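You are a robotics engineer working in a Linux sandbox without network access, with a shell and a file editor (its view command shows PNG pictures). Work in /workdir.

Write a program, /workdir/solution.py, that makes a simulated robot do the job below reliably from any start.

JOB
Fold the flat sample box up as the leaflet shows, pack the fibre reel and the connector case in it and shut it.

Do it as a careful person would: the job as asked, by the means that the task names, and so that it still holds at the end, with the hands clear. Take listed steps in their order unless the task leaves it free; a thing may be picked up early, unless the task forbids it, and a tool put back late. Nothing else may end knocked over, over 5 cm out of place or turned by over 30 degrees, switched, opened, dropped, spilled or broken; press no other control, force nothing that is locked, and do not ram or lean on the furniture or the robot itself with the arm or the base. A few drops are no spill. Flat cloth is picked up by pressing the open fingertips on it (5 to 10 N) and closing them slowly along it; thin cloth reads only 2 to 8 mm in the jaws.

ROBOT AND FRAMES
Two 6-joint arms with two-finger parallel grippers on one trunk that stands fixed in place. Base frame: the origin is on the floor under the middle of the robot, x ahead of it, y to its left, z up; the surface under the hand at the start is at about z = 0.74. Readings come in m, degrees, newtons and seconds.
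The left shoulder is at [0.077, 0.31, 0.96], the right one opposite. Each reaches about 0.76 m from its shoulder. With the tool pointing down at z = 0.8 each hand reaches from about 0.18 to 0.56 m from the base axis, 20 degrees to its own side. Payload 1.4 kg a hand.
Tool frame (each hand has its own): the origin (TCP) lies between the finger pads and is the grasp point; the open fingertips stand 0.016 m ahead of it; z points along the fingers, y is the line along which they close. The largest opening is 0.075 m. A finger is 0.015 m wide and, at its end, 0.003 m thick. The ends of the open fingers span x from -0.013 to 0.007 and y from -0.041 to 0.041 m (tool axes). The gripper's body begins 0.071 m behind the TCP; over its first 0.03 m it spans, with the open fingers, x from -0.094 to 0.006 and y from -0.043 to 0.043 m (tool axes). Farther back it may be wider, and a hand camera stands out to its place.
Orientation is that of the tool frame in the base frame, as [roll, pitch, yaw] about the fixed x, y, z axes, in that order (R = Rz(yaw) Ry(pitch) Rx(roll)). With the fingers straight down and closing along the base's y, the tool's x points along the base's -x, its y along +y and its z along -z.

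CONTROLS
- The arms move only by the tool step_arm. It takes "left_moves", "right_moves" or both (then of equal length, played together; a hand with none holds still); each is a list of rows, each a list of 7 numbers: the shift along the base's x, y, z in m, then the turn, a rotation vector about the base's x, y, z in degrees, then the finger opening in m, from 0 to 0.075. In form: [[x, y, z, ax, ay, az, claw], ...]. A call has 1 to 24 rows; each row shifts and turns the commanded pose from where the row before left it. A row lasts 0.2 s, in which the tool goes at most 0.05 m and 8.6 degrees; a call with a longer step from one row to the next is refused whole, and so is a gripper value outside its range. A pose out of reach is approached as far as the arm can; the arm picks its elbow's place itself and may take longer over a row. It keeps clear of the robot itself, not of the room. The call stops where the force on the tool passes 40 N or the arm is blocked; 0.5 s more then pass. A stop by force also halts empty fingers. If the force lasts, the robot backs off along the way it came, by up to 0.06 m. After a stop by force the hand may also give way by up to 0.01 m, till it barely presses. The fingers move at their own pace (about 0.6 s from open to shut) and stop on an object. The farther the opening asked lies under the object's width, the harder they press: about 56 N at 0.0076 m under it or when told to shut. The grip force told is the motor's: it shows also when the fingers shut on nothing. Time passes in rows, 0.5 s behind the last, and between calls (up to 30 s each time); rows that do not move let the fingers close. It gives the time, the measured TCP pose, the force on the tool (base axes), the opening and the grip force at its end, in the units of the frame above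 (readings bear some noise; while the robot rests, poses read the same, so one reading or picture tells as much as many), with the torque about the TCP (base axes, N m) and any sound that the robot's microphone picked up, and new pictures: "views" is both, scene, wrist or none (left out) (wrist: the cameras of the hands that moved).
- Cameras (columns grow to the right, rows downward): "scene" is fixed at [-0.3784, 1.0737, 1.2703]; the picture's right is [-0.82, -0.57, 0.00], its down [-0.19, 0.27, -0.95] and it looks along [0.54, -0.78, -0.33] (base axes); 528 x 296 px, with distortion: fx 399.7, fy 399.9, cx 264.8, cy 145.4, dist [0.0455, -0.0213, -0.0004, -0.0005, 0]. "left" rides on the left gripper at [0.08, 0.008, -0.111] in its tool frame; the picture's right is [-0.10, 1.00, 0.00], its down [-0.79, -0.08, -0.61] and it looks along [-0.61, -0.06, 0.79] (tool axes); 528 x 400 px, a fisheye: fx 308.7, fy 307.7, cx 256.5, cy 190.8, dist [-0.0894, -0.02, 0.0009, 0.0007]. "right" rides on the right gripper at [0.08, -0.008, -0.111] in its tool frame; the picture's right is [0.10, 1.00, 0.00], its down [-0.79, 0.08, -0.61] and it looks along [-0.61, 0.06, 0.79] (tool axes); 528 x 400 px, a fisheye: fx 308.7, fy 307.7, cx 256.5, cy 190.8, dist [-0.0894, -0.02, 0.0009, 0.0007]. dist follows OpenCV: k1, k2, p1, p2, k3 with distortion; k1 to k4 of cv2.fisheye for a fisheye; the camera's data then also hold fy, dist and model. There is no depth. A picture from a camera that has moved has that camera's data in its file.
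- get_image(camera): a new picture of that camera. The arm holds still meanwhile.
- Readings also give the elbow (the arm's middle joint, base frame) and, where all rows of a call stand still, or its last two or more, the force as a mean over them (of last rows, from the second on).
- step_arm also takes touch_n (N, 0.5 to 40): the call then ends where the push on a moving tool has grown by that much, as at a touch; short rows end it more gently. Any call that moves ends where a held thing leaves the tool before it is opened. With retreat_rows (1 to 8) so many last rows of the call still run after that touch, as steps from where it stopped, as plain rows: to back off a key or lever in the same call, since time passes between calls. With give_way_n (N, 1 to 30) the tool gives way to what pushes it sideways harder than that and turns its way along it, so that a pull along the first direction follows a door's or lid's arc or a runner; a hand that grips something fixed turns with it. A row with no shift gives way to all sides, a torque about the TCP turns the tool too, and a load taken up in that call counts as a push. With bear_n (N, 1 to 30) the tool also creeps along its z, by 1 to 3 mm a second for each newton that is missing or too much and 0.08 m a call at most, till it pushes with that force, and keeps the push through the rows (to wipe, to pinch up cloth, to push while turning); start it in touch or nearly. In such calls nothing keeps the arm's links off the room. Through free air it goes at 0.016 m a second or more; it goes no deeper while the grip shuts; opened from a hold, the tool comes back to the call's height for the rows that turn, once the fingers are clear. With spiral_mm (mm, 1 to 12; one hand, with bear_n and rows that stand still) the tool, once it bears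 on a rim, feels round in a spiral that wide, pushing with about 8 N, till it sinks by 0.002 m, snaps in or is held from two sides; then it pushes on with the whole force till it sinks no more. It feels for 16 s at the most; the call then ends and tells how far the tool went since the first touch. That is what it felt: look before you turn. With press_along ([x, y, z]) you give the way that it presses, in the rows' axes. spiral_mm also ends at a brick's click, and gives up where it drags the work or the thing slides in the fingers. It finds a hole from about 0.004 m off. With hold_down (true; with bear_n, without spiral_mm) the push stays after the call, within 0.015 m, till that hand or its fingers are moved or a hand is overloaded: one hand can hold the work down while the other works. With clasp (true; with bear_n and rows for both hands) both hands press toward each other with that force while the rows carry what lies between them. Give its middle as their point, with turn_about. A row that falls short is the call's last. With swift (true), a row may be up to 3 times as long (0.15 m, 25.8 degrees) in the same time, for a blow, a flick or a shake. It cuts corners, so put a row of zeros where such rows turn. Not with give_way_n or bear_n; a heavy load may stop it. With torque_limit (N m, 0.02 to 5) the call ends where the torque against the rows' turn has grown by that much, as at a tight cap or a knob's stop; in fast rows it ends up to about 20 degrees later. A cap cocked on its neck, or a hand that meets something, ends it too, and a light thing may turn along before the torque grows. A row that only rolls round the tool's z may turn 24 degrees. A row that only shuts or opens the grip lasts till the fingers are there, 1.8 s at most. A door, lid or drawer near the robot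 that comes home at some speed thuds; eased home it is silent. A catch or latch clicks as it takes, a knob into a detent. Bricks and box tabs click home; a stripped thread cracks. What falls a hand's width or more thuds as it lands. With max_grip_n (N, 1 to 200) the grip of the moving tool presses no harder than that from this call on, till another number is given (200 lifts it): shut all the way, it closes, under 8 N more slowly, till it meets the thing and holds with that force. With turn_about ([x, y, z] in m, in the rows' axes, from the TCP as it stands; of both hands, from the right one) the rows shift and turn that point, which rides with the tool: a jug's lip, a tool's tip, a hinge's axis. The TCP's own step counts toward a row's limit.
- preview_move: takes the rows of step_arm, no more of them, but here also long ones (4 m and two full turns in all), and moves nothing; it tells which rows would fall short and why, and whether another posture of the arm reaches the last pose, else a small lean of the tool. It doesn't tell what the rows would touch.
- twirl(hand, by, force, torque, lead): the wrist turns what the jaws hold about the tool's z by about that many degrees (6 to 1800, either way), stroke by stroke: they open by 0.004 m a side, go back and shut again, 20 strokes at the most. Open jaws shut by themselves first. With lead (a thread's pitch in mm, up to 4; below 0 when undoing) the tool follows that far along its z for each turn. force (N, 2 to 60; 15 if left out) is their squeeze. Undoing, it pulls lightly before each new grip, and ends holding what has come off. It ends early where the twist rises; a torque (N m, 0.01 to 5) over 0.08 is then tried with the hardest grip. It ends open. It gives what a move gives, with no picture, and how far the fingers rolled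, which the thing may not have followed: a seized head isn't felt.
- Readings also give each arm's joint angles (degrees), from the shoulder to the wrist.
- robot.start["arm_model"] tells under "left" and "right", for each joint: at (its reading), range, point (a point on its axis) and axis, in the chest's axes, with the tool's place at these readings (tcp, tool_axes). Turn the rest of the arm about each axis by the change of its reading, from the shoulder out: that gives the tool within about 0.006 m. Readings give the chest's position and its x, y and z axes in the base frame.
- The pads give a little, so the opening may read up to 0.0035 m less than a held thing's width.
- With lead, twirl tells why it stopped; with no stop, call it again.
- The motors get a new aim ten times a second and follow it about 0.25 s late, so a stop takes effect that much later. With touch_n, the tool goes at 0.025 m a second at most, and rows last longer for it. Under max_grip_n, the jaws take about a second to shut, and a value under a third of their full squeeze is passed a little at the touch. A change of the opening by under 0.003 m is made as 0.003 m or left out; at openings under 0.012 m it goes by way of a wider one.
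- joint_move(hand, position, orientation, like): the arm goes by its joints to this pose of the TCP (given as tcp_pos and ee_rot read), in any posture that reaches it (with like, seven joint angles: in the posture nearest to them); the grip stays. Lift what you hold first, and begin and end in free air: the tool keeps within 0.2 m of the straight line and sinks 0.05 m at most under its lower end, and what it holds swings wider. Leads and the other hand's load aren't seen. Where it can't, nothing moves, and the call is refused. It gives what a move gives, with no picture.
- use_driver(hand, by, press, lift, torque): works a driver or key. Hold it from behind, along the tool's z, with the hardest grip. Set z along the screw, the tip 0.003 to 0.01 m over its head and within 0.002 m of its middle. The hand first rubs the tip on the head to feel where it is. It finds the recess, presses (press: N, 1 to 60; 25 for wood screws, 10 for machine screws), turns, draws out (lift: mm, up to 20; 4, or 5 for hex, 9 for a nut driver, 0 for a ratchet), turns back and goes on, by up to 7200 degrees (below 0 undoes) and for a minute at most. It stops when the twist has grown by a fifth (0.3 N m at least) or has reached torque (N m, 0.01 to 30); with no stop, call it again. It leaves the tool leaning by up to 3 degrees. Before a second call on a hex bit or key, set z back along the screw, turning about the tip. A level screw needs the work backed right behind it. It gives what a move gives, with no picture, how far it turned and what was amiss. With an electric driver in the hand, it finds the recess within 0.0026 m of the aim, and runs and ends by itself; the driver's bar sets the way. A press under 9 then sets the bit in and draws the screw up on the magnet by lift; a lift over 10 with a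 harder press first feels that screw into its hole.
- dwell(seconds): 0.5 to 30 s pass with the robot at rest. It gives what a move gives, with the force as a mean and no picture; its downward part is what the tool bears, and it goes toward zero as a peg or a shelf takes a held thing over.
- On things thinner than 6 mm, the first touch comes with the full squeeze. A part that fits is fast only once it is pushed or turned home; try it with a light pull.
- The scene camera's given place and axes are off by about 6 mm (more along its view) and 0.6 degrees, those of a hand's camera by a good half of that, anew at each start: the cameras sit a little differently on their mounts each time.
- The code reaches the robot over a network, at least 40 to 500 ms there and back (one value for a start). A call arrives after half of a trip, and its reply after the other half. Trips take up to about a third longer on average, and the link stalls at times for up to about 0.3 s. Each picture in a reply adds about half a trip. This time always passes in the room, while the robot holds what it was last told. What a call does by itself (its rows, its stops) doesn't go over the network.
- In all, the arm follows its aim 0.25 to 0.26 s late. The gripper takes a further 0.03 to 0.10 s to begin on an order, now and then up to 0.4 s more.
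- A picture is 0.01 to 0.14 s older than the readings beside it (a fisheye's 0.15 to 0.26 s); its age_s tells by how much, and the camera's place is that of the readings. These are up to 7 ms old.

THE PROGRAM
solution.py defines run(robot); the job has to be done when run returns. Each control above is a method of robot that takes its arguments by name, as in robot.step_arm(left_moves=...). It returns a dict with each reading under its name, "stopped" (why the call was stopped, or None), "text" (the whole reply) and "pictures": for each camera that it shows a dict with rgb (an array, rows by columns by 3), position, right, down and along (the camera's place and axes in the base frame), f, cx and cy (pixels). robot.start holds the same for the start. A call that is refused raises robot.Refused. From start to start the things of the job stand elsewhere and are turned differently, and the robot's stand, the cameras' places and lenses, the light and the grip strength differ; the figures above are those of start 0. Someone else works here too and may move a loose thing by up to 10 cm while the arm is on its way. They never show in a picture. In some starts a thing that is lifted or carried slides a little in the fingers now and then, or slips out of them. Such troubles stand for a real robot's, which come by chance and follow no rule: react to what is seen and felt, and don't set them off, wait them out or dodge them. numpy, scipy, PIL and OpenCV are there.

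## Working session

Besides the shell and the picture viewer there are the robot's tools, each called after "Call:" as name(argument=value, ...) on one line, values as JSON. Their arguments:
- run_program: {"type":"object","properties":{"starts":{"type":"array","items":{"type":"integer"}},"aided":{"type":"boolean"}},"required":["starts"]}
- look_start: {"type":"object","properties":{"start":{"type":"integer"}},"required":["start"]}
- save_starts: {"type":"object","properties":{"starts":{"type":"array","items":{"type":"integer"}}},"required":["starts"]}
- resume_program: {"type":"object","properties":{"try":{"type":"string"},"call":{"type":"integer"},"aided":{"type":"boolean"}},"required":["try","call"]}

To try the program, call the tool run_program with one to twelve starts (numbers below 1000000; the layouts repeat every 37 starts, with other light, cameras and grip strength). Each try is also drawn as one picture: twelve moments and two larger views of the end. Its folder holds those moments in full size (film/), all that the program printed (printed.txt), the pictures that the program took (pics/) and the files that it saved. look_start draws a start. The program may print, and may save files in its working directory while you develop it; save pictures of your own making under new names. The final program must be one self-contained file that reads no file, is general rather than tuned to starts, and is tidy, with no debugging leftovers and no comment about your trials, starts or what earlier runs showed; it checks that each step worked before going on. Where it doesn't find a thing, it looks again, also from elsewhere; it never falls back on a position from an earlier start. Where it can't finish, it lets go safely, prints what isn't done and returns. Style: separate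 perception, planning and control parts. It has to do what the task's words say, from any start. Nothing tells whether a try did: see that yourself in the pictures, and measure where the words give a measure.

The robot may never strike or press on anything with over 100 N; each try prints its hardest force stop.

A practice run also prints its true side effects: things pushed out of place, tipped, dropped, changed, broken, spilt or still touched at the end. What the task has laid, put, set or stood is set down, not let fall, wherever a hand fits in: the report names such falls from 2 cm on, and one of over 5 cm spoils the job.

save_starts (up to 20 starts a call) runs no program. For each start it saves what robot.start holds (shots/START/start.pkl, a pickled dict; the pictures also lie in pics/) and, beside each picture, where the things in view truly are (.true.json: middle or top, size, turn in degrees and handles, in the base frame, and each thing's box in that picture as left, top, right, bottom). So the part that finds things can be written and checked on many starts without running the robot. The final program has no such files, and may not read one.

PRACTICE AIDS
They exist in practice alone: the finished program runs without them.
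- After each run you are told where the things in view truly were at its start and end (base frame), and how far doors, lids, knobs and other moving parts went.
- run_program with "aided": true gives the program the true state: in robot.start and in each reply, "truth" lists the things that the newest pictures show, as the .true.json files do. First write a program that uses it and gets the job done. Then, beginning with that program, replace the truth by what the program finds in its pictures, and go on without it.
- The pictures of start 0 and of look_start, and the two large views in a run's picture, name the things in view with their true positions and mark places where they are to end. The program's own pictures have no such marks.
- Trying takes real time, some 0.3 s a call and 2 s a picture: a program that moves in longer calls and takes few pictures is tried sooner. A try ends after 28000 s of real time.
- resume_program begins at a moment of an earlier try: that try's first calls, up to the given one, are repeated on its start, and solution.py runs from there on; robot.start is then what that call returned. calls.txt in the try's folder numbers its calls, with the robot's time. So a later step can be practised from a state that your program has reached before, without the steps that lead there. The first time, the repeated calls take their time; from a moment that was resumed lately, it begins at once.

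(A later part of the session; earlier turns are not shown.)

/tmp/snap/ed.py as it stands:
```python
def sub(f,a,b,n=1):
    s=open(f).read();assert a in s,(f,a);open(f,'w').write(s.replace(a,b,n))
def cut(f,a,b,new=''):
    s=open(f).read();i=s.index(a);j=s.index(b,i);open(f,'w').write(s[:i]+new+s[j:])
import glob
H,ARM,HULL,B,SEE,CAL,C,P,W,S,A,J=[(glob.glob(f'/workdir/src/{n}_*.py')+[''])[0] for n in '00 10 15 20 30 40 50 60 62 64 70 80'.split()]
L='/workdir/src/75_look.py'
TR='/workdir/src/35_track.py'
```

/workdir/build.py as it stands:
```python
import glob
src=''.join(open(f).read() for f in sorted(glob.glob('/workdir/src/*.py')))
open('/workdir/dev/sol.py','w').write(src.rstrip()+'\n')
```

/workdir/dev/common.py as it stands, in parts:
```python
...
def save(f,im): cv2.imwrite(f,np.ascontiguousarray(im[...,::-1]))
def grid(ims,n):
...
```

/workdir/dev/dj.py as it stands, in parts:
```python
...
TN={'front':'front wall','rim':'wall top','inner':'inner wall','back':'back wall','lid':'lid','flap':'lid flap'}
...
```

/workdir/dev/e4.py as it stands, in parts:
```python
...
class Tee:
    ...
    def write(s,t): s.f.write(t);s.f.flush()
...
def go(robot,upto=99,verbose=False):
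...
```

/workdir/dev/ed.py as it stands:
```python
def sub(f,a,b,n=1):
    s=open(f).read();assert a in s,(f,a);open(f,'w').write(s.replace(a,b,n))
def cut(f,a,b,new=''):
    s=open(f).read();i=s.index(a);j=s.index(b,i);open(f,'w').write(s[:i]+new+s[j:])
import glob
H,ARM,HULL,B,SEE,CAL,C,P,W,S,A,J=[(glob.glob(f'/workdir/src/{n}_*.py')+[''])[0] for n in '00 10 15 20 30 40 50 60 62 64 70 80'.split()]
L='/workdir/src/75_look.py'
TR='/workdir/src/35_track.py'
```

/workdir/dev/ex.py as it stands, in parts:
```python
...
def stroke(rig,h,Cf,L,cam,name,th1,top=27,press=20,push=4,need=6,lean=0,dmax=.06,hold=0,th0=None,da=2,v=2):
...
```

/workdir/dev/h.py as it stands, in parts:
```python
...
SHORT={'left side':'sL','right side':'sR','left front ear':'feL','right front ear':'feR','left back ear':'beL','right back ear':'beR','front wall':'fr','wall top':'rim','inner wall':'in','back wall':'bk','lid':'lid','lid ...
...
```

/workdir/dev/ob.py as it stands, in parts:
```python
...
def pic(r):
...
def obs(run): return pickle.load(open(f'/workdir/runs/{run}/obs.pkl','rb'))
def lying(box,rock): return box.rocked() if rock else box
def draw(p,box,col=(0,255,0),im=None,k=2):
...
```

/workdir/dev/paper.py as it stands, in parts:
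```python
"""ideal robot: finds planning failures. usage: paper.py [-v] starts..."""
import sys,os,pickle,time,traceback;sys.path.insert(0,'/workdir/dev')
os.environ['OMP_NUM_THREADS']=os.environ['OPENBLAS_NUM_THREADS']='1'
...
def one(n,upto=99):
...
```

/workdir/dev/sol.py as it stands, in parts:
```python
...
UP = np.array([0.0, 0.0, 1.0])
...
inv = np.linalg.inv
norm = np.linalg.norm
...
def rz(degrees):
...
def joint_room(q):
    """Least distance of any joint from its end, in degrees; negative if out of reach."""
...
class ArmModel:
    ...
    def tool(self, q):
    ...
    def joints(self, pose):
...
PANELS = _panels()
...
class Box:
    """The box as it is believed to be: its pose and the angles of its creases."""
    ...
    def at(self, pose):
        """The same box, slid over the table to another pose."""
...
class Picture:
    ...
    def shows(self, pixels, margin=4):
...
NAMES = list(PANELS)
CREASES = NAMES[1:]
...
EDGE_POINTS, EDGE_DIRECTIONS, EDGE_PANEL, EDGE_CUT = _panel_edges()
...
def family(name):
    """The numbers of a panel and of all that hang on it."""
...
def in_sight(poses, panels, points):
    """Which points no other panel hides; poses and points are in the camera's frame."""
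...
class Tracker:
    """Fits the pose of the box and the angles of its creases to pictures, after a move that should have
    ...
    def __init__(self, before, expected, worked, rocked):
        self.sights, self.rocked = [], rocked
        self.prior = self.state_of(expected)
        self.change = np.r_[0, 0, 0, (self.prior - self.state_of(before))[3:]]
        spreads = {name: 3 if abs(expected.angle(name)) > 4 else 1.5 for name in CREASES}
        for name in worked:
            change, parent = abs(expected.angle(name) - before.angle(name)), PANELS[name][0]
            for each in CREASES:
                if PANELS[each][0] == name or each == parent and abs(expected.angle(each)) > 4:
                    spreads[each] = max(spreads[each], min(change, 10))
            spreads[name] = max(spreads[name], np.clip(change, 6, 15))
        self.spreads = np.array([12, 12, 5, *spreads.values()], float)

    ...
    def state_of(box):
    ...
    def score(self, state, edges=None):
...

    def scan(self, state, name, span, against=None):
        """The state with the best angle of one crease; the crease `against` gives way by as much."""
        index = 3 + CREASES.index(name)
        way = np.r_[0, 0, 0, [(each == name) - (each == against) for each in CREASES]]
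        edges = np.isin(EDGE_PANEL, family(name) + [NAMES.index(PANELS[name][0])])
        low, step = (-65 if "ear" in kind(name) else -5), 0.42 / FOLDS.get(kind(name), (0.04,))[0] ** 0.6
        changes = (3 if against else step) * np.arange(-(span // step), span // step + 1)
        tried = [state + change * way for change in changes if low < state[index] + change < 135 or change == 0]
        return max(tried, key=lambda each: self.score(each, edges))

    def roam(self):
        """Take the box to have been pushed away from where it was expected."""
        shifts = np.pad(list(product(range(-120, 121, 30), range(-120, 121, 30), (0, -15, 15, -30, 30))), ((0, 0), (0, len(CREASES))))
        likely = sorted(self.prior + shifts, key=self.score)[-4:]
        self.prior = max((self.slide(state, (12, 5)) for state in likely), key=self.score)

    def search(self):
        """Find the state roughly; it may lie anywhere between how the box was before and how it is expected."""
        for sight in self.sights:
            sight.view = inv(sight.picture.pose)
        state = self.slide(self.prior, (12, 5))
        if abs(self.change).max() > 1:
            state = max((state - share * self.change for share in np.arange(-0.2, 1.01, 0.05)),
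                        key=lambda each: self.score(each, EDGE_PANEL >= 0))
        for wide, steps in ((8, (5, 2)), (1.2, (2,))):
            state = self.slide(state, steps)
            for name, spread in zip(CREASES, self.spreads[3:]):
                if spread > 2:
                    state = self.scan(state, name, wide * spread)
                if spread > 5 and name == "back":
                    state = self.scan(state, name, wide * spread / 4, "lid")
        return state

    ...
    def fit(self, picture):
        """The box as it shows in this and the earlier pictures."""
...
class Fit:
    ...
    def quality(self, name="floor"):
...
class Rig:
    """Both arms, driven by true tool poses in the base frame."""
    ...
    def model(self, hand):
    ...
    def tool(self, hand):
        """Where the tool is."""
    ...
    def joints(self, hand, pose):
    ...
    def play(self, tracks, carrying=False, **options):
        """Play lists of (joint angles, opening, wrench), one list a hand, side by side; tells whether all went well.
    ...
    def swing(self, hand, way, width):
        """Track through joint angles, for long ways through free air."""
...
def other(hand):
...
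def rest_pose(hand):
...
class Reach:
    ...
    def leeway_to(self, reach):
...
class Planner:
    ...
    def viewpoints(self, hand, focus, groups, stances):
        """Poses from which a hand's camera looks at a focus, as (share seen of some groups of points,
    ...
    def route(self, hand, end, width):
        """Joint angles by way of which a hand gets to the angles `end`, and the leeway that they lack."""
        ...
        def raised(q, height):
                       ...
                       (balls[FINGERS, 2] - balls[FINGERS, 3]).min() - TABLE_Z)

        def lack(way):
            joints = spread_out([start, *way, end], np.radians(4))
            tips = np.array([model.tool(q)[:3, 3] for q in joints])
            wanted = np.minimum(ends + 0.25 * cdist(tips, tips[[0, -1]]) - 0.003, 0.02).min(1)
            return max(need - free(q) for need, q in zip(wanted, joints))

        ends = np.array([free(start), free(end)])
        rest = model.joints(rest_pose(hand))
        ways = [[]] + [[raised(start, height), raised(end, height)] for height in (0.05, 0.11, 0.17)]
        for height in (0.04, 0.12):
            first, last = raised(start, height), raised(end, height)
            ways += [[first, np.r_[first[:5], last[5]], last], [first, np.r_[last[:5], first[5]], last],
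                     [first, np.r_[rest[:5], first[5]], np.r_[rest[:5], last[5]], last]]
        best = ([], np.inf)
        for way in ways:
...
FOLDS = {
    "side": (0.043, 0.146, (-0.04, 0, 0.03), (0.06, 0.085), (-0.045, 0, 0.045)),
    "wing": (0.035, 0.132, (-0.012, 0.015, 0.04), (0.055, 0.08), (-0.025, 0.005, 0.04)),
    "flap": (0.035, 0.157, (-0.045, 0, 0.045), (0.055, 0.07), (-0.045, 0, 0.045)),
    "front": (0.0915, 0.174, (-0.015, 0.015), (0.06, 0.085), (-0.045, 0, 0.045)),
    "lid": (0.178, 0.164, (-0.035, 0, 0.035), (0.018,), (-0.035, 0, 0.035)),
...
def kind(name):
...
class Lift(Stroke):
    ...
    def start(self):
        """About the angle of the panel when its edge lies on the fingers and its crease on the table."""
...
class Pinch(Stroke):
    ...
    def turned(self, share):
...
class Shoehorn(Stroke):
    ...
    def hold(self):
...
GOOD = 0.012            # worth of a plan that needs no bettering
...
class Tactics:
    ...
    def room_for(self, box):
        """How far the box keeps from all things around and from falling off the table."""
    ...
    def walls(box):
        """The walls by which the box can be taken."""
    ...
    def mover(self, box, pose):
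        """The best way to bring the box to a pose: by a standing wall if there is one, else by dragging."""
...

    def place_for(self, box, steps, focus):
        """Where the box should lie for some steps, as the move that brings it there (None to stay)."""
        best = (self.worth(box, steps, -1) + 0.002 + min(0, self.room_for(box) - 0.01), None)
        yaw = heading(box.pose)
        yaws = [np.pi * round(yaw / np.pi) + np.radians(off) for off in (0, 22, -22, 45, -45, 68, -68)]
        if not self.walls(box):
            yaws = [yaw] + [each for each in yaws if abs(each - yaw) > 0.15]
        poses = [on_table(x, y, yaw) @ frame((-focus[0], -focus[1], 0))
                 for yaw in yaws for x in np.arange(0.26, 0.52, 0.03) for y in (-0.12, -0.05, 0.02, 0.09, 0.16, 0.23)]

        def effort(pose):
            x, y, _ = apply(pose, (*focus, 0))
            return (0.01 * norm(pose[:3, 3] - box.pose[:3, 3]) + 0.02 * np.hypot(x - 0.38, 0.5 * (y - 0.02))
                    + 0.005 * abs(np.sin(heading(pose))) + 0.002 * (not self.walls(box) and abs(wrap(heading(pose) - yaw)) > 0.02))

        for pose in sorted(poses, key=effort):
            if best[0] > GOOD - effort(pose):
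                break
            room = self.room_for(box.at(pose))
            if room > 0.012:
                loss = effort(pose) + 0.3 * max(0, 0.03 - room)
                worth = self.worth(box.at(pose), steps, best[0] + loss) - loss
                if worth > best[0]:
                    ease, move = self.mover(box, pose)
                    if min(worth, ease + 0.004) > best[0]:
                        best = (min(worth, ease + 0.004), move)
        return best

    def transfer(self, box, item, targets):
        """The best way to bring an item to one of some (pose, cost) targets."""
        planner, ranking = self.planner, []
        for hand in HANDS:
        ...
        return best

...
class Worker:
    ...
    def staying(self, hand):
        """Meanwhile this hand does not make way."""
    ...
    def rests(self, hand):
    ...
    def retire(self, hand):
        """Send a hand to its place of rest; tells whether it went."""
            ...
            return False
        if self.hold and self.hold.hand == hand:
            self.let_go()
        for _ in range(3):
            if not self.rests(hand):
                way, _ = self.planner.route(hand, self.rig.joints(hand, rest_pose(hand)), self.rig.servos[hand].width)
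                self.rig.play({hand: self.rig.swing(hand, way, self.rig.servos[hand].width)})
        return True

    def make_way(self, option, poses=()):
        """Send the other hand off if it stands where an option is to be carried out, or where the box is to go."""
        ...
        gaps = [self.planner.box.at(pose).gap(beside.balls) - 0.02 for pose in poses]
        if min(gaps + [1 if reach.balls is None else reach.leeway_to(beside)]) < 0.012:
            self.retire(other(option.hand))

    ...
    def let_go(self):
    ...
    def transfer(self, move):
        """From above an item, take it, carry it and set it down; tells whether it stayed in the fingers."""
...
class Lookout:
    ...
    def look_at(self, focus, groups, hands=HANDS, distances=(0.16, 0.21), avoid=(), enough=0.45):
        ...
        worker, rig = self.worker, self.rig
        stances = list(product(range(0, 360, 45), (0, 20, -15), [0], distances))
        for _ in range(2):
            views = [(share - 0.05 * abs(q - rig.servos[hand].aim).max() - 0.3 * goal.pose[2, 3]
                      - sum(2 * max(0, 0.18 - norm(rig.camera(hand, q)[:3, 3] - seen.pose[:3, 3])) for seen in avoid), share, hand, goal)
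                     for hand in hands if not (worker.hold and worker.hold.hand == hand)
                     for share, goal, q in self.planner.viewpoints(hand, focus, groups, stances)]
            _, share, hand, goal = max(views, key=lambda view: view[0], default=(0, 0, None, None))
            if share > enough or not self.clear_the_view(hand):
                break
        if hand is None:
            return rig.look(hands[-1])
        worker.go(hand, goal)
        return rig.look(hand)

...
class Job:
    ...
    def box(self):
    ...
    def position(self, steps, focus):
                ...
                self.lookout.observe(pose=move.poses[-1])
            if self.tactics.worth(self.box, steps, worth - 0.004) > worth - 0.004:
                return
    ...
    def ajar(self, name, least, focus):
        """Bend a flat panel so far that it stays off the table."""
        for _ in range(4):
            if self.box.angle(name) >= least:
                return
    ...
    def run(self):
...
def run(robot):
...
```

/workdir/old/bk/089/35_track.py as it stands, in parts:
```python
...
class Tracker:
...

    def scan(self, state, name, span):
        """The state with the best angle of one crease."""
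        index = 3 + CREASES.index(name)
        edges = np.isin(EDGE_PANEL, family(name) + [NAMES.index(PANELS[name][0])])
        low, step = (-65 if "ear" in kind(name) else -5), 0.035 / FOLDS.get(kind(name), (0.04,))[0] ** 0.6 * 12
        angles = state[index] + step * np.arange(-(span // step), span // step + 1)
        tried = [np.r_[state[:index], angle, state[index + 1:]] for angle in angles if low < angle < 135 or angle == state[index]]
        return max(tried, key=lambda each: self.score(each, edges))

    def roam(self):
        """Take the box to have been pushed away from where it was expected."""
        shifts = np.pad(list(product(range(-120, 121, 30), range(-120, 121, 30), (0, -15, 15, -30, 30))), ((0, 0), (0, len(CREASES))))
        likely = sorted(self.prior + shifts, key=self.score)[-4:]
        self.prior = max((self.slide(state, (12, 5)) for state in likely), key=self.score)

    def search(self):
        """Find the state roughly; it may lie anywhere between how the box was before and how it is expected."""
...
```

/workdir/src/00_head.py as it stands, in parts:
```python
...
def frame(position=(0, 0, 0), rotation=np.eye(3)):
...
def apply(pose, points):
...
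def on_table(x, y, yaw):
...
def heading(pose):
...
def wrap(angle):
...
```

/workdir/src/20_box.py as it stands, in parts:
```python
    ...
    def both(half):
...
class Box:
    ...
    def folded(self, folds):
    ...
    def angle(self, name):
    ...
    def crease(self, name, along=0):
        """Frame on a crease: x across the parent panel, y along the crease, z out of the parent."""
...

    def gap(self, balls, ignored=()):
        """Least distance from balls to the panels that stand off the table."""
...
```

```bash
cd /workdir; cat > /tmp/p3.py <<'E'
import sys;sys.path.insert(0,'/workdir/dev')
from ed import *
cut(S,"    def place_for(self","    def transfer(self",'''    def detour(self, box, pose, stops):
        """The first of two moves that bring the box to a pose by way of one of some stops, and the ease of both."""
        def length(start, end):
            return norm(end[:3, 3] - start[:3, 3]) + 0.1 * abs(wrap(heading(end) - heading(start)))

        for stop in sorted(stops, key=lambda stop: length(box.pose, stop) + length(stop, pose))[:60]:
            onward = self.mover(box.at(stop), pose)[0]
            ease, move = self.mover(box, stop) if onward > 0 else (-1, None)
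            if ease > 0:
                return min(ease, onward), move
        return -1.0, None

    def place_for(self, box, steps, focus):
        """How well the box can lie for some steps, and the move that brings it there (None to stay).
        Where no near place will do, it may take a second move."""
        best, yaw = (self.worth(box, steps, -1) + 0.003 + min(0, self.room_for(box) - 0.01), None), heading(box.pose)

        def effort(pose):
            x, y, _ = apply(pose, (*focus, 0))
            return (0.01 * norm(pose[:3, 3] - box.pose[:3, 3]) + 0.02 * np.hypot(x - 0.38, 0.5 * (y - 0.02))
                    + 0.005 * abs(np.sin(heading(pose))) + 0.002 * (not self.walls(box) and abs(wrap(heading(pose) - yaw)) > 0.02))

        for far, turns, enough in ((False, range(-3, 4), GOOD), (True, range(-7, 9), 0.004)):
            if far and best[0] > -0.002:
                break
            yaws = [np.pi * (round(yaw / np.pi) + each / 8) for each in turns]
            if not self.walls(box):
                yaws = [yaw] + [each for each in yaws if abs(each - yaw) > 0.15]
            poses = [on_table(x, y, each) @ frame((-focus[0], -focus[1], 0))
                     for each in yaws for x in np.arange(0.26, 0.52, 0.03) for y in np.arange(-0.26 if far else -0.12, 0.24, 0.07)]
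            stops = [pose for pose in poses if far and self.room_for(box.at(pose)) > 0.012]
            for pose in sorted(stops if far else poses, key=effort):
                if best[0] > enough - effort(pose):
                    break
                room = self.room_for(box.at(pose))
                loss = effort(pose) + 0.3 * max(0, 0.03 - room)
                worth = self.worth(box.at(pose), steps, best[0] + loss) - loss if room > 0.012 else -1
                if worth > best[0]:
                    ease, move = self.mover(box, pose)
                    if far and ease < 0:
                        ease, move = self.detour(box, pose, stops)
                    best = max(best, (min(worth, ease + 0.004), move), key=lambda entry: entry[0])
        return best

''')
sub(J,'''        for _ in range(3):
            worth, move = self.tactics.place_for(self.box, steps, focus)''','''        for _ in range(4):
            worth, move = self.tactics.place_for(self.box, steps, focus)''')
sub(J,'''            if self.tactics.worth(self.box, steps, worth - 0.004) > worth - 0.004:''','''            if self.tactics.worth(self.box, steps, worth - 0.004) > worth - 0.004 > -0.03:''')
E
python3 /tmp/p3.py && python3 build.py && time python3 dev/paper.py 7 4 2>&1 | tail -20
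```

```text
Still running in the background as job /tmp/bash_jobs.1000/c447826ca381 (pid 1967).
```

```bash
cat /tmp/bash_jobs.1000/c447826ca381/stdout; kill -- -$(cat /tmp/bash_jobs.1000/c447826ca381/pid); cd /workdir; timeout 200 python3 -u dev/paper.py -v 7 2>&1 | cut -c1-150 | tail -30
```

```text
== 9 rolling the front wall
   position 18 None
   plan front 15 Pinch:r(90,35,-17)@[0.31 0.02] Hold:l@[0.31 0.18]z[-0.1 -0.2] Hold:l@[0.37 0.3 ]z[-0.1 -0.2]
   position 14 Carry:l->[0.38 0.08],0
   plan front 15 Roll:r(90,14,15)@[0.37 0.  ] Hold:l@[0.38 0.13]z[ 0.1 -0.4] None
== 10 creasing a wing
   position 6 Carry:r->[ 0.45 -0.02],45
   plan ('wing', 1) 12 Pinch:l(-90,35,17)@[0.37 0.18] None None
   position 17 None
   plan ('wing', 1) 14 Sweep:l(-90,33,0)@[0.35 0.2 ] Hold:r@[0.33 0.09]z[0.1 0.2] None
== 11 creasing a wing
   position 8 Carry:r->[ 0.44 -0.18],0
   plan ('wing', -1) 12 Pinch:r(-90,35,0)@[0.36 0.04] None None
   position 17 None
   plan ('wing', -1) 14 Sweep:l(90,33,0)@[0.36 0.05] Hold:r@[ 0.44 -0.02]z[-0.1  0.4] None
== 12 creasing the flap
   position 17 None
   plan flap 14 Pinch:l(-90,45,0)@[0.4  0.07] None None
   position 20 None
   plan flap 17 Sweep:l(-90,33,0)@[0.44 0.08] Hold:r@[0.4  0.01]z[0.1 0.1] None
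== 13 raising the back wall
   position 3 Carry:r->[ 0.4  -0.04],23
   plan back 6 Raise:l(-90,36,0)@[0.41 0.05] Hold:r@[ 0.38 -0.06]z[-0.1  0.4] None
== 14 packing
   transfer case 12 right [390.7  -5.9] 56
   transfer reel 12 right [414.1 -62.2] 56
== 15 shutting the lid
   position 10 None
   plan back 7 Shut:l(-90,45,0)@[0.37 0.04] Hold:r@[ 0.43 -0.1 ]z[-0.2  0.6] None
7: 0.38,0.24,13 e0.20 L0.55,0.24 | 2:m 3:m 4:m 5:mm 6:m 8:m 9:m 10:m 11:m 13:m | 437c 929s cpu78 
```

```bash
cd /workdir; timeout -s INT 150 python3 -u dev/paper.py -v -u5 4 2>&1 | cut -c1-150 | tail -42
```

```text
        self.box, [(self.tactics.pinch, side)], (side[1] * 0.06, 0))[0])
  File "/workdir/dev/sol.py", line 2991, in <lambda>
    name = max(sides, key=lambda side: 1 if len(sides) == 1 or self.box.angle(side) > 12 else self.tactics.place_for(
                                                                                              ~~~~~~~~~~~~~~~~~~~~~~^
        self.box, [(self.tactics.pinch, side)], (side[1] * 0.06, 0))[0])
        ^^^^^^^^^^^^^^^^^^^^^^^^^^^^^^^^^^^^^^^^^^^^^^^^^^^^^^^^^^^^
  File "/workdir/dev/sol.py", line 2238, in place_for
    worth = self.worth(box.at(pose), steps, best[0] + loss) - loss if room > 0.012 else -1
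            ~~~~~~~~~~^^^^^^^^^^^^^^^^^^^^^^^^^^^^^^^^^^^^^
  File "/workdir/dev/sol.py", line 2134, in worth
    least = min(least, method(box, name).worth)
                       ~~~~~~^^^^^^^^^^^
  File "/workdir/dev/sol.py", line 2076, in pinch
    plan = self.together(box, strokes, [name] + touched, spots, 6, 1.0, None, hands)
  File "/workdir/dev/sol.py", line 2031, in together
    firsts = planner.ranked(hand, strokes(hand), box, touched)[:8]
             ~~~~~~~~~~~~~~^^^^^^^^^^^^^^^^^^^^^^^^^^^^^^^^^^^
  File "/workdir/dev/sol.py", line 1425, in ranked
    judged = [(option, self.reach(hand, option.keys(), box, touched)) for option in options]
                                        ~~~~~~~~~~~^^
  File "/workdir/dev/sol.py", line 1739, in keys
    return [self.fork(0.04), self.fork(), self.forked(self.aligned), self.turned(0), self.turned(1)]
                                                                                     ~~~~~~~~~~~^^^
  File "/workdir/dev/sol.py", line 1735, in turned
    pose = inv(self.rocking) @ self.forked(self.aligned).pose
                               ~~~~~~~~~~~^^^^^^^^^^^^^^
  File "/workdir/dev/sol.py", line 1728, in forked
    return Goal(self.rocking @ self.goal(tip).pose, width)
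                               ~~~~~~~~~^^^^^
  File "/workdir/dev/sol.py", line 1625, in goal
    pose = self.crease @ placed((tip[0], 0, tip[1]), self.rotation(angle), self.MIDDLE)
                                                     ~~~~~~~~~~~~~^^^^^^^
  File "/workdir/dev/sol.py", line 1617, in rotation
    return ry(-self.tilt) @ stance(self.camera, self.lean)
                            ~~~~~~^^^^^^^^^^^^^^^^^^^^^^^^
  File "/workdir/dev/sol.py", line 1273, in stance
    return rz(camera_side) @ rx(180) @ ry(-lean) @ rx(roll)
                                       ~~^^^^^^^
  File "/workdir/dev/sol.py", line 55, in ry
    def ry(degrees):
    
KeyboardInterrupt
```

```bash
cd /workdir; cat > /tmp/p4.py <<'E'
import sys;sys.path.insert(0,'/workdir/dev')
from ed import *
sub(S,"    def place_for(self, box, steps, focus):","    def place_for(self, box, steps, focus, detours=5):")
sub(S,"            if far and best[0] > -0.002:","            if far and (best[0] > -0.002 or not detours):")
sub(S,'''                if worth > best[0]:
                    ease, move = self.mover(box, pose)
                    if far and ease < 0:
                        ease, move = self.detour(box, pose, stops)
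''','''                if worth > max(best[0], -0.004 if far else -1):
                    ease, move = self.mover(box, pose)
                    if far and ease < 0 and detours:
                        (ease, move), detours = self.detour(box, pose, stops), detours - 1
''')
sub(J,"(side[1] * 0.06, 0))[0])","(side[1] * 0.06, 0), 0)[0])")
E
python3 /tmp/p4.py && python3 build.py; cat > /tmp/t3.py <<'E'
import sys;sys.path.insert(0,'/workdir/dev');sys.argv+=['-v']
import paper
from paper import *
op=Rig.play
def pl(s,tr,**o):
    h=dict(S['hits']);r=op(s,tr,**o)
    if S['hits']!=h: print('HIT',S['hits'],[f.name for f in traceback.extract_stack()[-6:-1]],list(tr))
    return r
Rig.play=pl
one(int(sys.argv[1]),4)
E
(timeout 250 python3 /tmp/t3.py 4 | sed -n '/== 3/,$p' | cut -c1-170) & (timeout 250 python3 /tmp/t3.py 17 | sed -n '/== 4/,$p' | cut -c1-170); wait
```

```text
== 3 raising a side
   position 12 None
   plan ('side', 1) 9 Pinch:l(-90,35,0)@[0.35 0.22] None Hold:r@[0.48 0.03]z[0.1 0.1]
HIT {(3, 'arms'): -5} ['one', 'fold_side', 'ajar', 'pinch', 'move'] ['left']
   position 19 None
   plan ('side', 1) 16 Sweep:r(-90,33,18)@[0.35 0.19] Hold:l@[0.44 0.26]z[-0.1 -0.2] None
== 4 raising a side
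   position 5 Carry:l->[0.39 0.1 ],-112
HIT {(3, 'arms'): -5, (4, 'arms'): -16} ['ajar', 'position', 'carry', 'make_way', 'retire'] ['right']
   plan ('side', -1) 17 Pinch:l(-90,45,17)@[0.38 0.2 ] None Hold:r@[0.52 0.01]z[0.1 0.1]
   position 17 None
   plan ('side', -1) 14 Sweep:l(-90,22,0)@[0.45 0.17] Hold:r@[0.35 0.12]z[0.1 0.1] None
4: 0.47,0.18,-160 e0.32 L0.76,0.05 | 2:m 4:m | 132c 294s cpu9 arms3:-5 arms4:-16 
== 4 raising a side
   position 11 Carry:r->[0.39 0.01],-68
   plan ('side', 1) 17 Pinch:r(90,45,17)@[ 0.38 -0.09] None Hold:l@[0.52 0.1 ]z[ 0.1 -0.1]
   position 21 None
   plan ('side', 1) 18 Sweep:r(90,22,0)@[ 0.45 -0.06] Hold:l@[ 0.35 -0.01]z[ 0.1 -0.1] None
17: 0.47,0.13,-21 e0.27 L0.75,0.16 | 2:m 3:m 4:m | 132c 294s cpu9 
```

```bash
cd /workdir; cat > /tmp/p5.py <<'E'
import sys;sys.path.insert(0,'/workdir/dev')
from ed import *
cut(P,"        ends = np.array([free(start), free(end)])","GOOD = ",'''        def ways():
            yield []
            for height in (0.05, 0.11, 0.17):
                yield [raised(start, height), raised(end, height)]
            rest = model.joints(rest_pose(hand))
            for height in (0.04, 0.12):
                first, last = raised(start, height), raised(end, height)
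                yield [first, np.r_[first[:5], last[5]], last]
                yield [first, np.r_[last[:5], first[5]], last]
                yield [first, np.r_[rest[:5], first[5]], np.r_[rest[:5], last[5]], last]
            for length, direction in product((0.06, 0.13), range(0, 360, 45)):
                first, last = (model.joints(frame(length * (rz(direction)[:, 0] + 0.3 * UP)) @ model.tool(q)) for q in (start, end))
                if joint_room(first) > 1:
                    yield [first, raised(first, 0.06), raised(end, 0.06)]
                if joint_room(last) > 1:
                    yield [raised(start, 0.06), raised(last, 0.06), last]

        ends, best = np.array([free(start), free(end)]), ([], np.inf)
        for count, way in enumerate(ways()):
            best = min(best, (way + [end], lack(way)), key=lambda entry: entry[1])
            if best[1] <= (0 if count < 9 else 0.006):
                break
        return best[0], max(best[1], -ends[1])


''')
cut(A,"        for _ in range(3):\n            if not self.rests(hand):","    def make_way(self",'''        for _ in range(3):
            if not self.rests(hand):
                way, lack = self.planner.route(hand, self.rig.joints(hand, rest_pose(hand)), self.rig.servos[hand].width)
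                with self.staying(hand):
                    if lack > 0.012 and free and self.retire(other(hand)):
                        continue
                self.rig.play({hand: self.rig.swing(hand, way, self.rig.servos[hand].width)})
        return True

''')
sub(A,'''        if self.hold and self.hold.hand == hand:
            self.let_go()
        for _ in range(3):''','''        if self.hold and self.hold.hand == hand:
            self.let_go()
        free = not (self.busy or self.hold)
        for _ in range(3):''')
sub(A,'''            self.let_go()
            rig.move(hand, stroke.turned(0), step=0.005, degrees=2)
''','''            self.let_go()
            with self.staying(hand):
                self.make_way(stroke, slack=0.012)
            rig.move(hand, stroke.turned(0), step=0.005, degrees=2)
''')
sub(A,"    def make_way(self, option, poses=()):","    def make_way(self, option, poses=(), slack=0.0):")
sub(A,"reach.leeway_to(beside)]) < 0.012:","reach.leeway_to(beside)]) < 0.012 - slack:")
E
python3 /tmp/p5.py && python3 build.py; (timeout 250 python3 /tmp/t3.py 4 | sed -n '/== 3/,$p' | grep HIT| cut -c1-170) & (timeout 250 python3 /tmp/t3.py 14 | grep HIT | cut -c1-170;timeout 250 python3 /tmp/t3.py 28 | grep HIT | cut -c1-170;timeout 250 python3 /tmp/t3.py 34 | grep HIT | cut -c1-170); wait; cat dev/tt.py | head -40; cat dev/ob.py
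```

```text
HIT {(4, 'arms'): -11, (4, 'guard'): -1} ['ajar', 'position', 'carry', 'make_way', 'retire'] ['right']
HIT {(3, 'arms'): -5} ['one', 'fold_side', 'ajar', 'pinch', 'move'] ['left']
HIT {(3, 'arms'): -5, (4, 'arms'): -16} ['ajar', 'position', 'carry', 'make_way', 'retire'] ['right']
HIT {(4, 'arms'): -15} ['ajar', 'position', 'carry', 'make_way', 'retire'] ['right']
HIT {(4, 'arms'): -11, (4, 'guard'): -2} ['ajar', 'position', 'carry', 'make_way', 'retire'] ['right']
"""tracker test: tt.py run... [-v] [-n=call,...]"""
from ob import *
import time
from dj import TN
from h import SHORT
SH={k:SHORT[v] for k,v in TN.items()}
def spreads(before,exp,name):
    S={n:3 for n in exp.raised if abs(exp.angle(n))>4}
    if name in PANELS and name!='floor':
        for n in PANELS:
            if PANELS[n][0]==name or PANELS[name][0]==n and abs(exp.angle(n))>4: S[n]=10
        S[name]=15
    for n in CREASES:
        if abs(exp.angle(n)-before.angle(n))>6: S[n]=15
    return S
TH=next((float(a[3:]) for a in sys.argv if a[:3]=='-t='),4)
def test(run,only=None,V=False):
    O=obs(run);before=None;out=[];ims=[];E=[];NM=[]
    for o in O:
        exp=Box(*o['prior']);true=Box(*o['true']);b,before=before or Box(exp.pose),true
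        if only and o['n'] not in only: continue
        c=time.process_time();pics=[pic(r) for r in o['pics']]
        t=Tracker(pics,exp,spreads(b,exp,o['name']),o['rocked']);s0=t.search(b);s,sd,tal=t.refine(s0)
        e=s-t.state_of(true);e[2]=(e[2]+180)%360-180;fresh=[True]*3+['flat sample box '+TN[n] in o['fresh'] for n in CREASES];e=e*fresh
        q=sum(v[1] for v in tal.values())/max(1,sum(v[0] for v in tal.values()));E.append(np.r_[e,q])
        if o['name'] in CREASES and fresh[3+CREASES.index(o['name'])]: i=3+CREASES.index(o['name']);NM.append(f"{SH[o['name']]}{true.angle(o['name']):.0f}{e[i]:+.0f}s{sd[i]:.1f}")
        bad=[f"{SH[n]}{true.angle(n):.0f}{e[3+i]:+.0f}s{sd[3+i]:.0f}({tal[n][1]:.0f}/{tal[n][0]})" for i,n in enumerate(CREASES) if abs(e[3+i])>(TH if n!='rim' else 22)]
        if V or bad or norm(e[:2]-np.median(np.array(E)[:,:2],0))>5 or abs(e[2])>1: out.append(f"{run[4:]} {o['n']} {SH.get(o['name'],'')}{'R'*o['rocked']} e{e[:3].round(1)} q{100*q:.0f} t{time.process_time()-c:.1f} "+' '.join(bad))
        if only:
            p=pics[0];p.pose=inv(t.sights[0].view);ims.append(draw(p,lying(t.box_of(s),o['rocked']))[:640:,:][::1])
    E=np.array(E);out.append(f"{run} n={len(E)} med {np.median(E[:,:3],0)} sd {E[:,:3].std(0)} q {np.percentile(E[:,-1],[0,10,50])}")
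    if '-m' in sys.argv: out.append(' '.join(NM))
    if ims: common.save("/tmp/v.png",cv2.resize(common.grid(ims,2),None,fx=0.7,fy=0.7,interpolation=cv2.INTER_AREA))
    return '\n'.join(out)
if __name__=='__main__':
    R=[a for a in sys.argv[1:] if a[0]!='-'];only=next(([int(x) for x in a[3:].split(',')] for a in sys.argv if a[:3]=='-n='),None)
    from multiprocessing import Pool
    print(*Pool(2).starmap(test,[(r,only,'-v' in sys.argv) for r in R],1),sep='\n')
"""observation dataset helpers"""
import sys,os,glob,pickle;sys.path.insert(0,'/workdir/dev')
os.environ['OMP_NUM_THREADS']=os.environ['OPENBLAS_NUM_THREADS']='1'
import numpy as np,cv2,sol,common
from sol import *
cv2.setNumThreads(1)
np.set_printoptions(suppress=True,linewidth=200,precision=2)
def pic(r):
    p=Picture.__new__(Picture);p.__dict__.update({k:r[k] for k in('rgb','pose','hand','focal','centre','data')});p.classify()
    p.hidden=np.unpackbits(r['hidden'])[:p.grey.size].reshape(p.grey.shape);return p
def obs(run): return pickle.load(open(f'/workdir/runs/{run}/obs.pkl','rb'))
def lying(box,rock): return box.rocked() if rock else box
def draw(p,box,col=(0,255,0),im=None,k=2):
    im=cv2.resize(p.rgb,None,fx=k,fy=k,interpolation=cv2.INTER_CUBIC) if im is None else im
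    if box is not None:
      for n in PANELS:
        o=box.outline(n);pts=np.concatenate([np.linspace(a,b,8) for a,b in zip(o,np.roll(o,-1,0))])
        cv2.polylines(im,[np.int32((p.pixels(pts)*k+(k-1)/2)*8)],True,col,1,cv2.LINE_AA,3)
    return imTraceback (most recent call last):
  File "/tmp/p5.py", line 3, in <module>
    cut(P,"        ends = np.array([free(start), free(end)])","GOOD = ",'''        def ways():
    ~~~^^^^^^^^^^^^^^^^^^^^^^^^^^^^^^^^^^^^^^^^^^^^^^^^^^^^^^^^^^^^^^^^^^^^^^^^^^^^^^^^^^^^^^^
                yield []
                ^^^^^^^^
    ...<22 lines>...
    
    
    ''')
    ^^^^
  File "/workdir/dev/ed.py", line 4, in cut
    s=open(f).read();i=s.index(a);j=s.index(b,i);open(f,'w').write(s[:i]+new+s[j:])
                                    ~~~~~~~^^^^^
ValueError: substring not found
```

```bash
cd /workdir; python3 - <<'E'
s=open('/tmp/p5.py').read()
s=s.replace('''cut(P,"        ends = np.array([free(start), free(end)])","GOOD = ",''','''open(P,'a').write("#END");cut(P,"        ends = np.array([free(start), free(end)])","#END",''')+'\nsub(P,"#END","")\n'
open('/tmp/p5.py','w').write(s)
E
python3 /tmp/p5.py && python3 build.py
cat > dev/tt.py <<'E'
"""tracker test: tt.py run... [-v] [-n=call,...] [-t=deg]"""
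from ob import *
import time
from dj import TN
from h import SHORT
SH={k:SHORT[v] for k,v in TN.items()}
TH=next((float(a[3:]) for a in sys.argv if a[:3]=='-t='),5)
def test(run,only=None,V=False):
    out=[];ims=[];E=[]
    for o in obs(run):
        if only and o['n'] not in only: continue
        true=Box(*o['true']);c=time.process_time();t=Tracker(Box(*o['before']),Box(*o['prior']),o['worked'],o['rocked'])
        for r in o['pics']: f=t.fit(pic(r))
        e=t.state_of(f.box)-t.state_of(true);e[2]=(e[2]+180)%360-180;e=e*([True]*3+['flat sample box '+TN[n] in o['fresh'] for n in CREASES]);E.append(np.r_[e,f.quality()])
        bad=[f"{SH[n]}{true.angle(n):.0f}{e[3+i]:+.0f}s{f.doubts[n]:.0f}"+'*'*(n in o['worked']) for i,n in enumerate(CREASES) if abs(e[3+i])>(TH if n not in('rim','inner') else 22)]
        if V or only or bad or norm(e[:2])>6 or abs(e[2])>1.5: out.append(f"{run} {o['n']} {len(o['pics'])}p{'R'*o['rocked']} e{e[:3].round(0)} q{100*f.quality():.0f} "+' '.join(bad))
        if only:
            for s in t.sights: p=s.picture;p.pose=inv(s.view);ims.append(draw(p,lying(f.box,o['rocked'])))
    E=np.array(E);out.append(f"{run} n={len(E)} med {np.median(E[:,:3],0)} sd {E[:,:3].std(0)} q {np.percentile(E[:,-1],[0,10,50])}")
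    if ims: common.save("/tmp/v.png",cv2.resize(common.grid(ims,2),None,fx=0.6,fy=0.6,interpolation=cv2.INTER_AREA))
    return '\n'.join(out)
if __name__=='__main__':
    R=[a for a in sys.argv[1:] if a[0]!='-'];only=next(([int(x) for x in a[3:].split(',')] for a in sys.argv if a[:3]=='-n='),None)
    from multiprocessing import Pool
    print(*Pool(2).starmap(test,[(r,only,'-v' in sys.argv) for r in R],1),sep='\n')
E
(timeout 250 python3 /tmp/t3.py 4 | grep 'HIT\|^4:'| cut -c1-170;timeout 250 python3 /tmp/t3.py 14 | grep 'HIT\|^14:' | cut -c1-170;timeout 250 python3 /tmp/t3.py 28 | grep HIT | cut -c1-170;timeout 250 python3 /tmp/t3.py 34 | grep HIT | cut -c1-170); python3 dev/tt.py 088_start2 088_start9
```

```text
4: 0.47,0.18,-160 e0.32 L0.76,0.05 | 2:m 4:m | 129c 289s cpu9 
14: 0.50,0.24,-156 e0.33 L0.77,0.15 | 1:m4 2:m 4:m | 131c 292s cpu8 
088_start2 119 1p e[ 1.  0. -0.] q74 wR0+5s4
088_start2 180 1pR e[-3. -1.  0.] q89 sL1+5s2
088_start2 196 2p e[-2. -1. -0.] q75 beL1-5s2
088_start2 231 1p e[1. 1. 0.] q92 beL-32-5s2 wL0+5s3
088_start2 251 1p e[-1. -0. -0.] q84 wL0+5s3
088_start2 262 1p e[ 1. -1. -0.] q81 wL0+5s3
088_start2 281 1p e[ 1. -2. -0.] q75 wL0+6s3
088_start2 292 1p e[-1.  1. -0.] q87 beL-30-6s3 wL0+6s3
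088_start2 313 1p e[ 1. -0. -0.] q92 beL-30-6s3 wL0+6s3
088_start2 326 1p e[-1. -0.  0.] q84 beL-30-5s2 wL0+6s3
088_start2 345 1p e[ 1. -1.  0.] q83 wL0+7s3
088_start2 358 1p e[-1.  2. -0.] q86 wL0+7s3
088_start2 372 2p e[2. 1. 0.] q70 wL0+7s3
088_start2 383 1p e[-0. -2. -1.] q86 wL0+7s3
088_start2 388 1pR e[ 0. -2.  0.] q88 wL0+6s6
088_start2 405 1p e[ 1. -1. -0.] q82 fr16+9s3* wL0+6s4
088_start2 429 2p e[ 1. -2.  0.] q81 wL0+7s3
088_start2 440 1p e[-2. -1.  0.] q87 wL0+7s3
088_start2 456 2p e[ 2. -2. -0.] q69 wL0+6s2
088_start2 468 1p e[-1.  1.  0.] q82 wL0+7s3
088_start2 488 1p e[-0. -0. -0.] q79 wL0+6s3
088_start2 501 1p e[-2. -1.  0.] q85 wL0+6s3
088_start2 540 1p e[-2. -3.  0.] q79 wL98+5s3*
088_start2 590 2p e[ 1.  1. -0.] q64 beL77+21s2
088_start2 617 3p e[ 1. -2.  0.] q55 bk8+17s3* lid73-22s4* flap53+20s5 wL98+23s2
088_start2 634 1p e[-2.  1.  1.] q73 bk8+15s2 lid73-19s2 flap53+19s3 wL98+6s4
088_start2 650 1p e[-3.  1.  0.] q73 bk8+15s2 lid73-18s2 flap53+19s2 wL98+5s2
088_start2 660 1p e[-2. -0.  1.] q76 bk8+13s2 lid73-15s2 flap53+19s2
088_start2 689 2p e[3. 8. 0.] q62 bk17+13s6* lid79-11s6* flap54+9s8* beR104-6s3 sL88+8s3 beL104-6s3
088_start2 n=40 med [ 0.4085 -0.6335  0.0837] sd [1.5616 1.7776 0.2762] q [0.5513 0.7024 0.8283]
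088_start9 112 2p e[-1.  1. -0.] q76 wR0+5s3
088_start9 391 2p e[-4.  2. -0.] q77 feL90-8s1
088_start9 489 2p e[-0.  2.  0.] q74 fr89-5s3
088_start9 501 1p e[ 3.  1. -1.] q83 fr89-5s2
088_start9 523 1p e[-2.  0. -0.] q78 fr89-5s3
088_start9 573 3p e[ 142. -135.  173.] q12 fr89-5s3 feL90+8s3
088_start9 n=34 med [-1.4373  0.6878 -0.0964] sd [24.1748 23.0431 29.3097] q [0.1215 0.7472 0.8545]
```

```bash
cd /workdir; python3 - <<'E'
import sys;sys.path.insert(0,'/workdir/dev')
from ed import *
sub(TR,'''        self.sights, self.rocked = [], rocked
''','''        self.sights, self.rocked = [], rocked
        expected = expected.folded({name: 0 for name in CREASES if abs(expected.angle(name)) < 8 and name not in ("lid", "back")})
''')
E
python3 build.py; python3 dev/tt.py 088_start2 -n=617,689
```

```text
088_start2 617 3p e[ 1. -2.  0.] q55 bk8+17s3* lid73-22s4* flap53+20s5 wL98+23s2
088_start2 689 2p e[3. 8. 0.] q62 bk17+13s6* lid79-11s6* flap54+9s8* beR104-6s3 sL88+8s3 beL104-6s3
088_start2 n=2 med [2.2025 2.6612 0.0856] sd [1.1612 4.8652 0.0001] q [0.5513 0.5587 0.5881]
```

View /tmp/v.png

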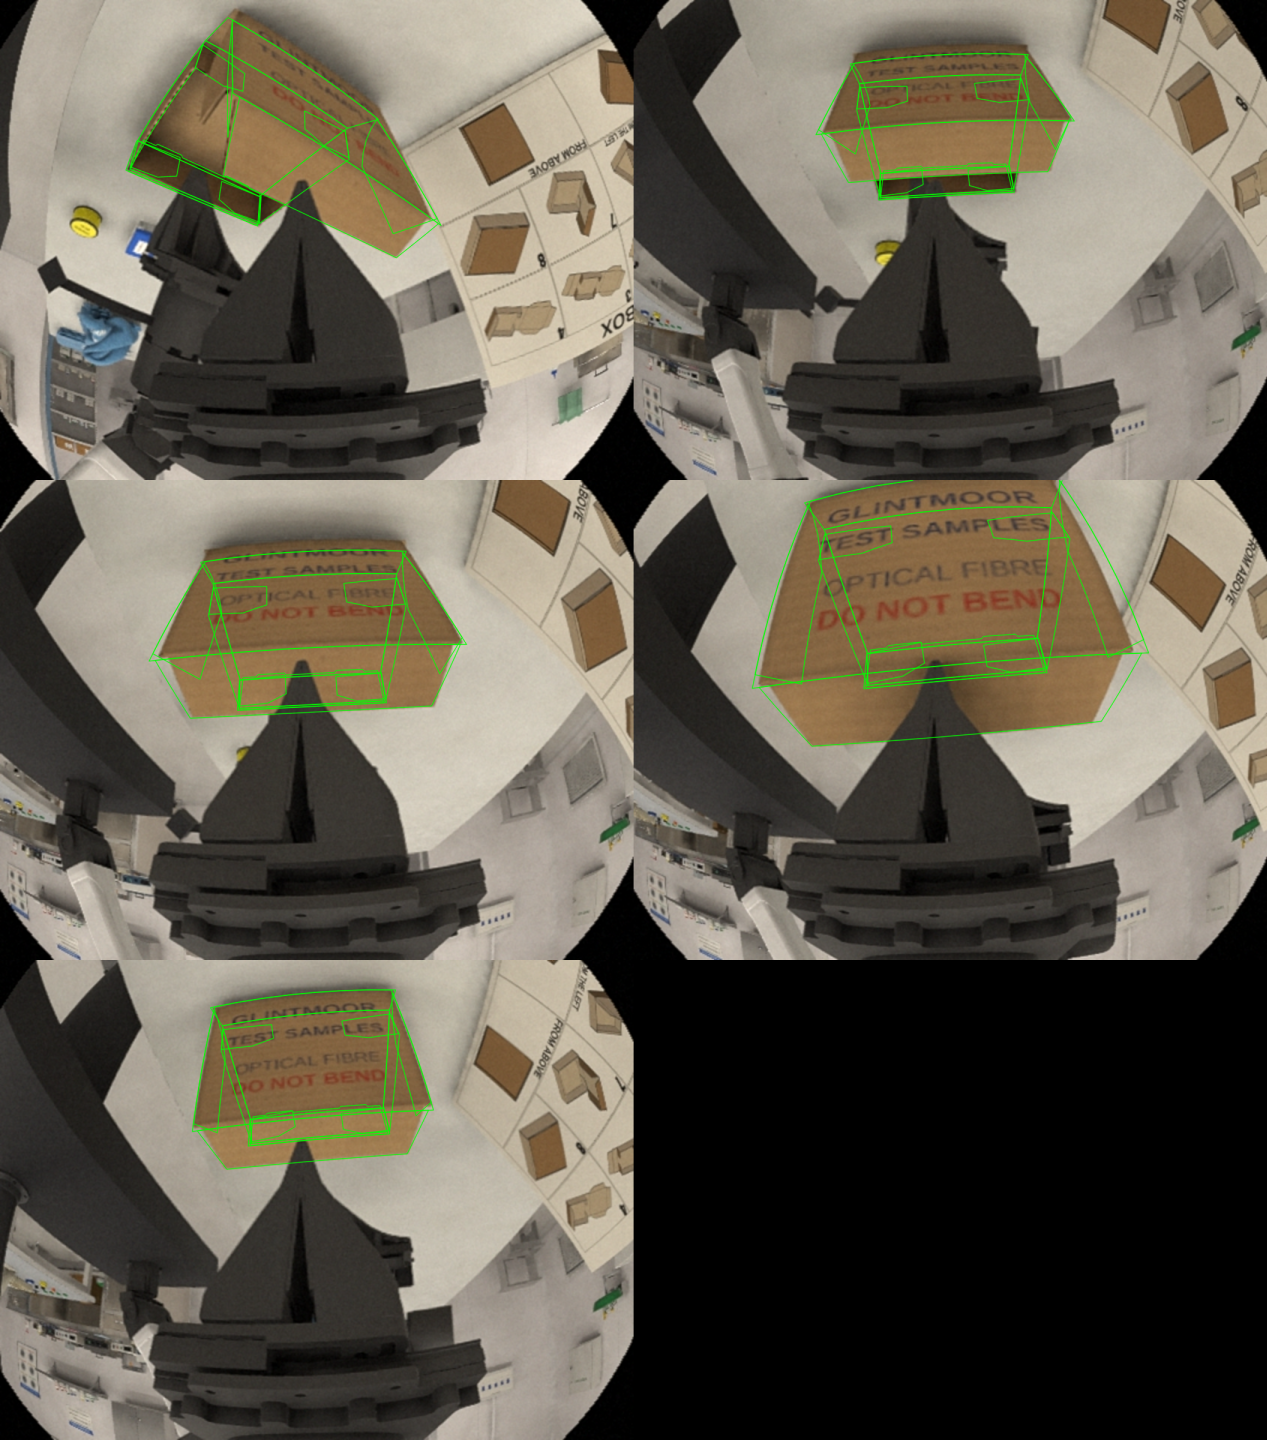

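```bash
cd /workdir; cat > /tmp/p6.py <<'E'
import sys;sys.path.insert(0,'/workdir/dev')
from ed import *
cut(TR,"    def scan(self, state, name, span, against=None):","    def roam(self):",'''    def scan(self, state, name, span):
        """The state with the best angle of one crease."""
        index = 3 + CREASES.index(name)
        edges = np.isin(EDGE_PANEL, family(name) + [NAMES.index(PANELS[name][0])])
        low, step = (-65 if "ear" in kind(name) else -5), 0.42 / FOLDS.get(kind(name), (0.04,))[0] ** 0.6
        angles = state[index] + step * np.arange(-(span // step), span // step + 1)
        tried = [np.r_[state[:index], angle, state[index + 1:]] for angle in angles if low < angle < 135 or angle == state[index]]
        return max(tried, key=lambda each: self.score(each, edges))

    def unbend(self, state):
        """The state with the best share of the lid's rise between its own crease and the back wall's."""
        way = np.r_[0, 0, 0, [(name == "back") - (name == "lid") for name in CREASES]]
        tried = [self.scan(self.scan(state + change * way, "lid", 10), "flap", 25) for change in range(-28, 29, 7)]
        return max(tried, key=lambda each: self.score(each, EDGE_PANEL >= 0))

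''')
sub(TR,'''                if spread > 5 and name == "back":
                    state = self.scan(state, name, wide * spread / 4, "lid")
''','''            if wide > 2 and self.spreads[3 + CREASES.index("back")] > 5:
                state = self.unbend(state)
''')
cut(L,"        stances = list(product(range(0, 360, 45)","            _, share, hand, goal = max(views",'''        stances = list(product(range(0, 360, 45), (0, 20, -15), [0], distances))

        def merit(hand, q):
            camera = rig.camera(hand, q)
            return (0.6 * np.mean([self.planner.box.shows(points, camera) for points in groups])
                    - 0.05 * abs(q - rig.servos[hand].aim).max() - 0.3 * camera[2, 3]
                    - sum(2 * max(0, 0.18 - norm(camera[:3, 3] - seen.pose[:3, 3])) for seen in avoid))

        for _ in range(2):
            views = [(share + merit(hand, q), share, hand, goal) for hand in hands if not (worker.hold and worker.hold.hand == hand)
                     for share, goal, q in self.planner.viewpoints(hand, focus, groups, stances)]
''')
sub(B,'''    def gap(self, balls, ignored=()):''','''    def shows(self, points, camera):
        """The share of some points that the box does not hide from a camera."""
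        poses = inv(camera) @ self.pose @ np.array([self.motions[name] for name in PANELS])
        return in_sight(poses, -1, 0.97 * apply(inv(camera), points)).mean()

    def gap(self, balls, ignored=()):''')
E
python3 /tmp/p6.py && python3 build.py; python3 dev/tt.py 088_start2 -n=617,689;  timeout 300 python3 dev/paper.py 2
cat > solution.py <<'E'
import sys; sys.path.insert(0,'/workdir/dev')
from e4 import *
def run(robot):
    MODE['scene']=True
    go(robot,15)
E
```

```text
088_start2 617 3p e[ 2. -1. -0.] q68 wL98+26s2
088_start2 689 2p e[ 2.  2. -0.] q63 beR104-6s3 wR98-31s3 sL88+8s3 beL104-6s3
088_start2 n=2 med [ 2.0106  0.3626 -0.1604] sd [0.0351 1.5842 0.0381] q [0.628  0.6332 0.6542]
2: 0.38,0.11,-11 e0.25 L0.59,0.15 | 3:m 4:m 5:m 6:m 7:m 8:m 9:m 10:m 11:m 13:m | 431c 906s cpu51 
```

```bash
cd /workdir; sed -i 's/go(robot,15)/go(robot,1)/' solution.py
```

```text
(no output)
```

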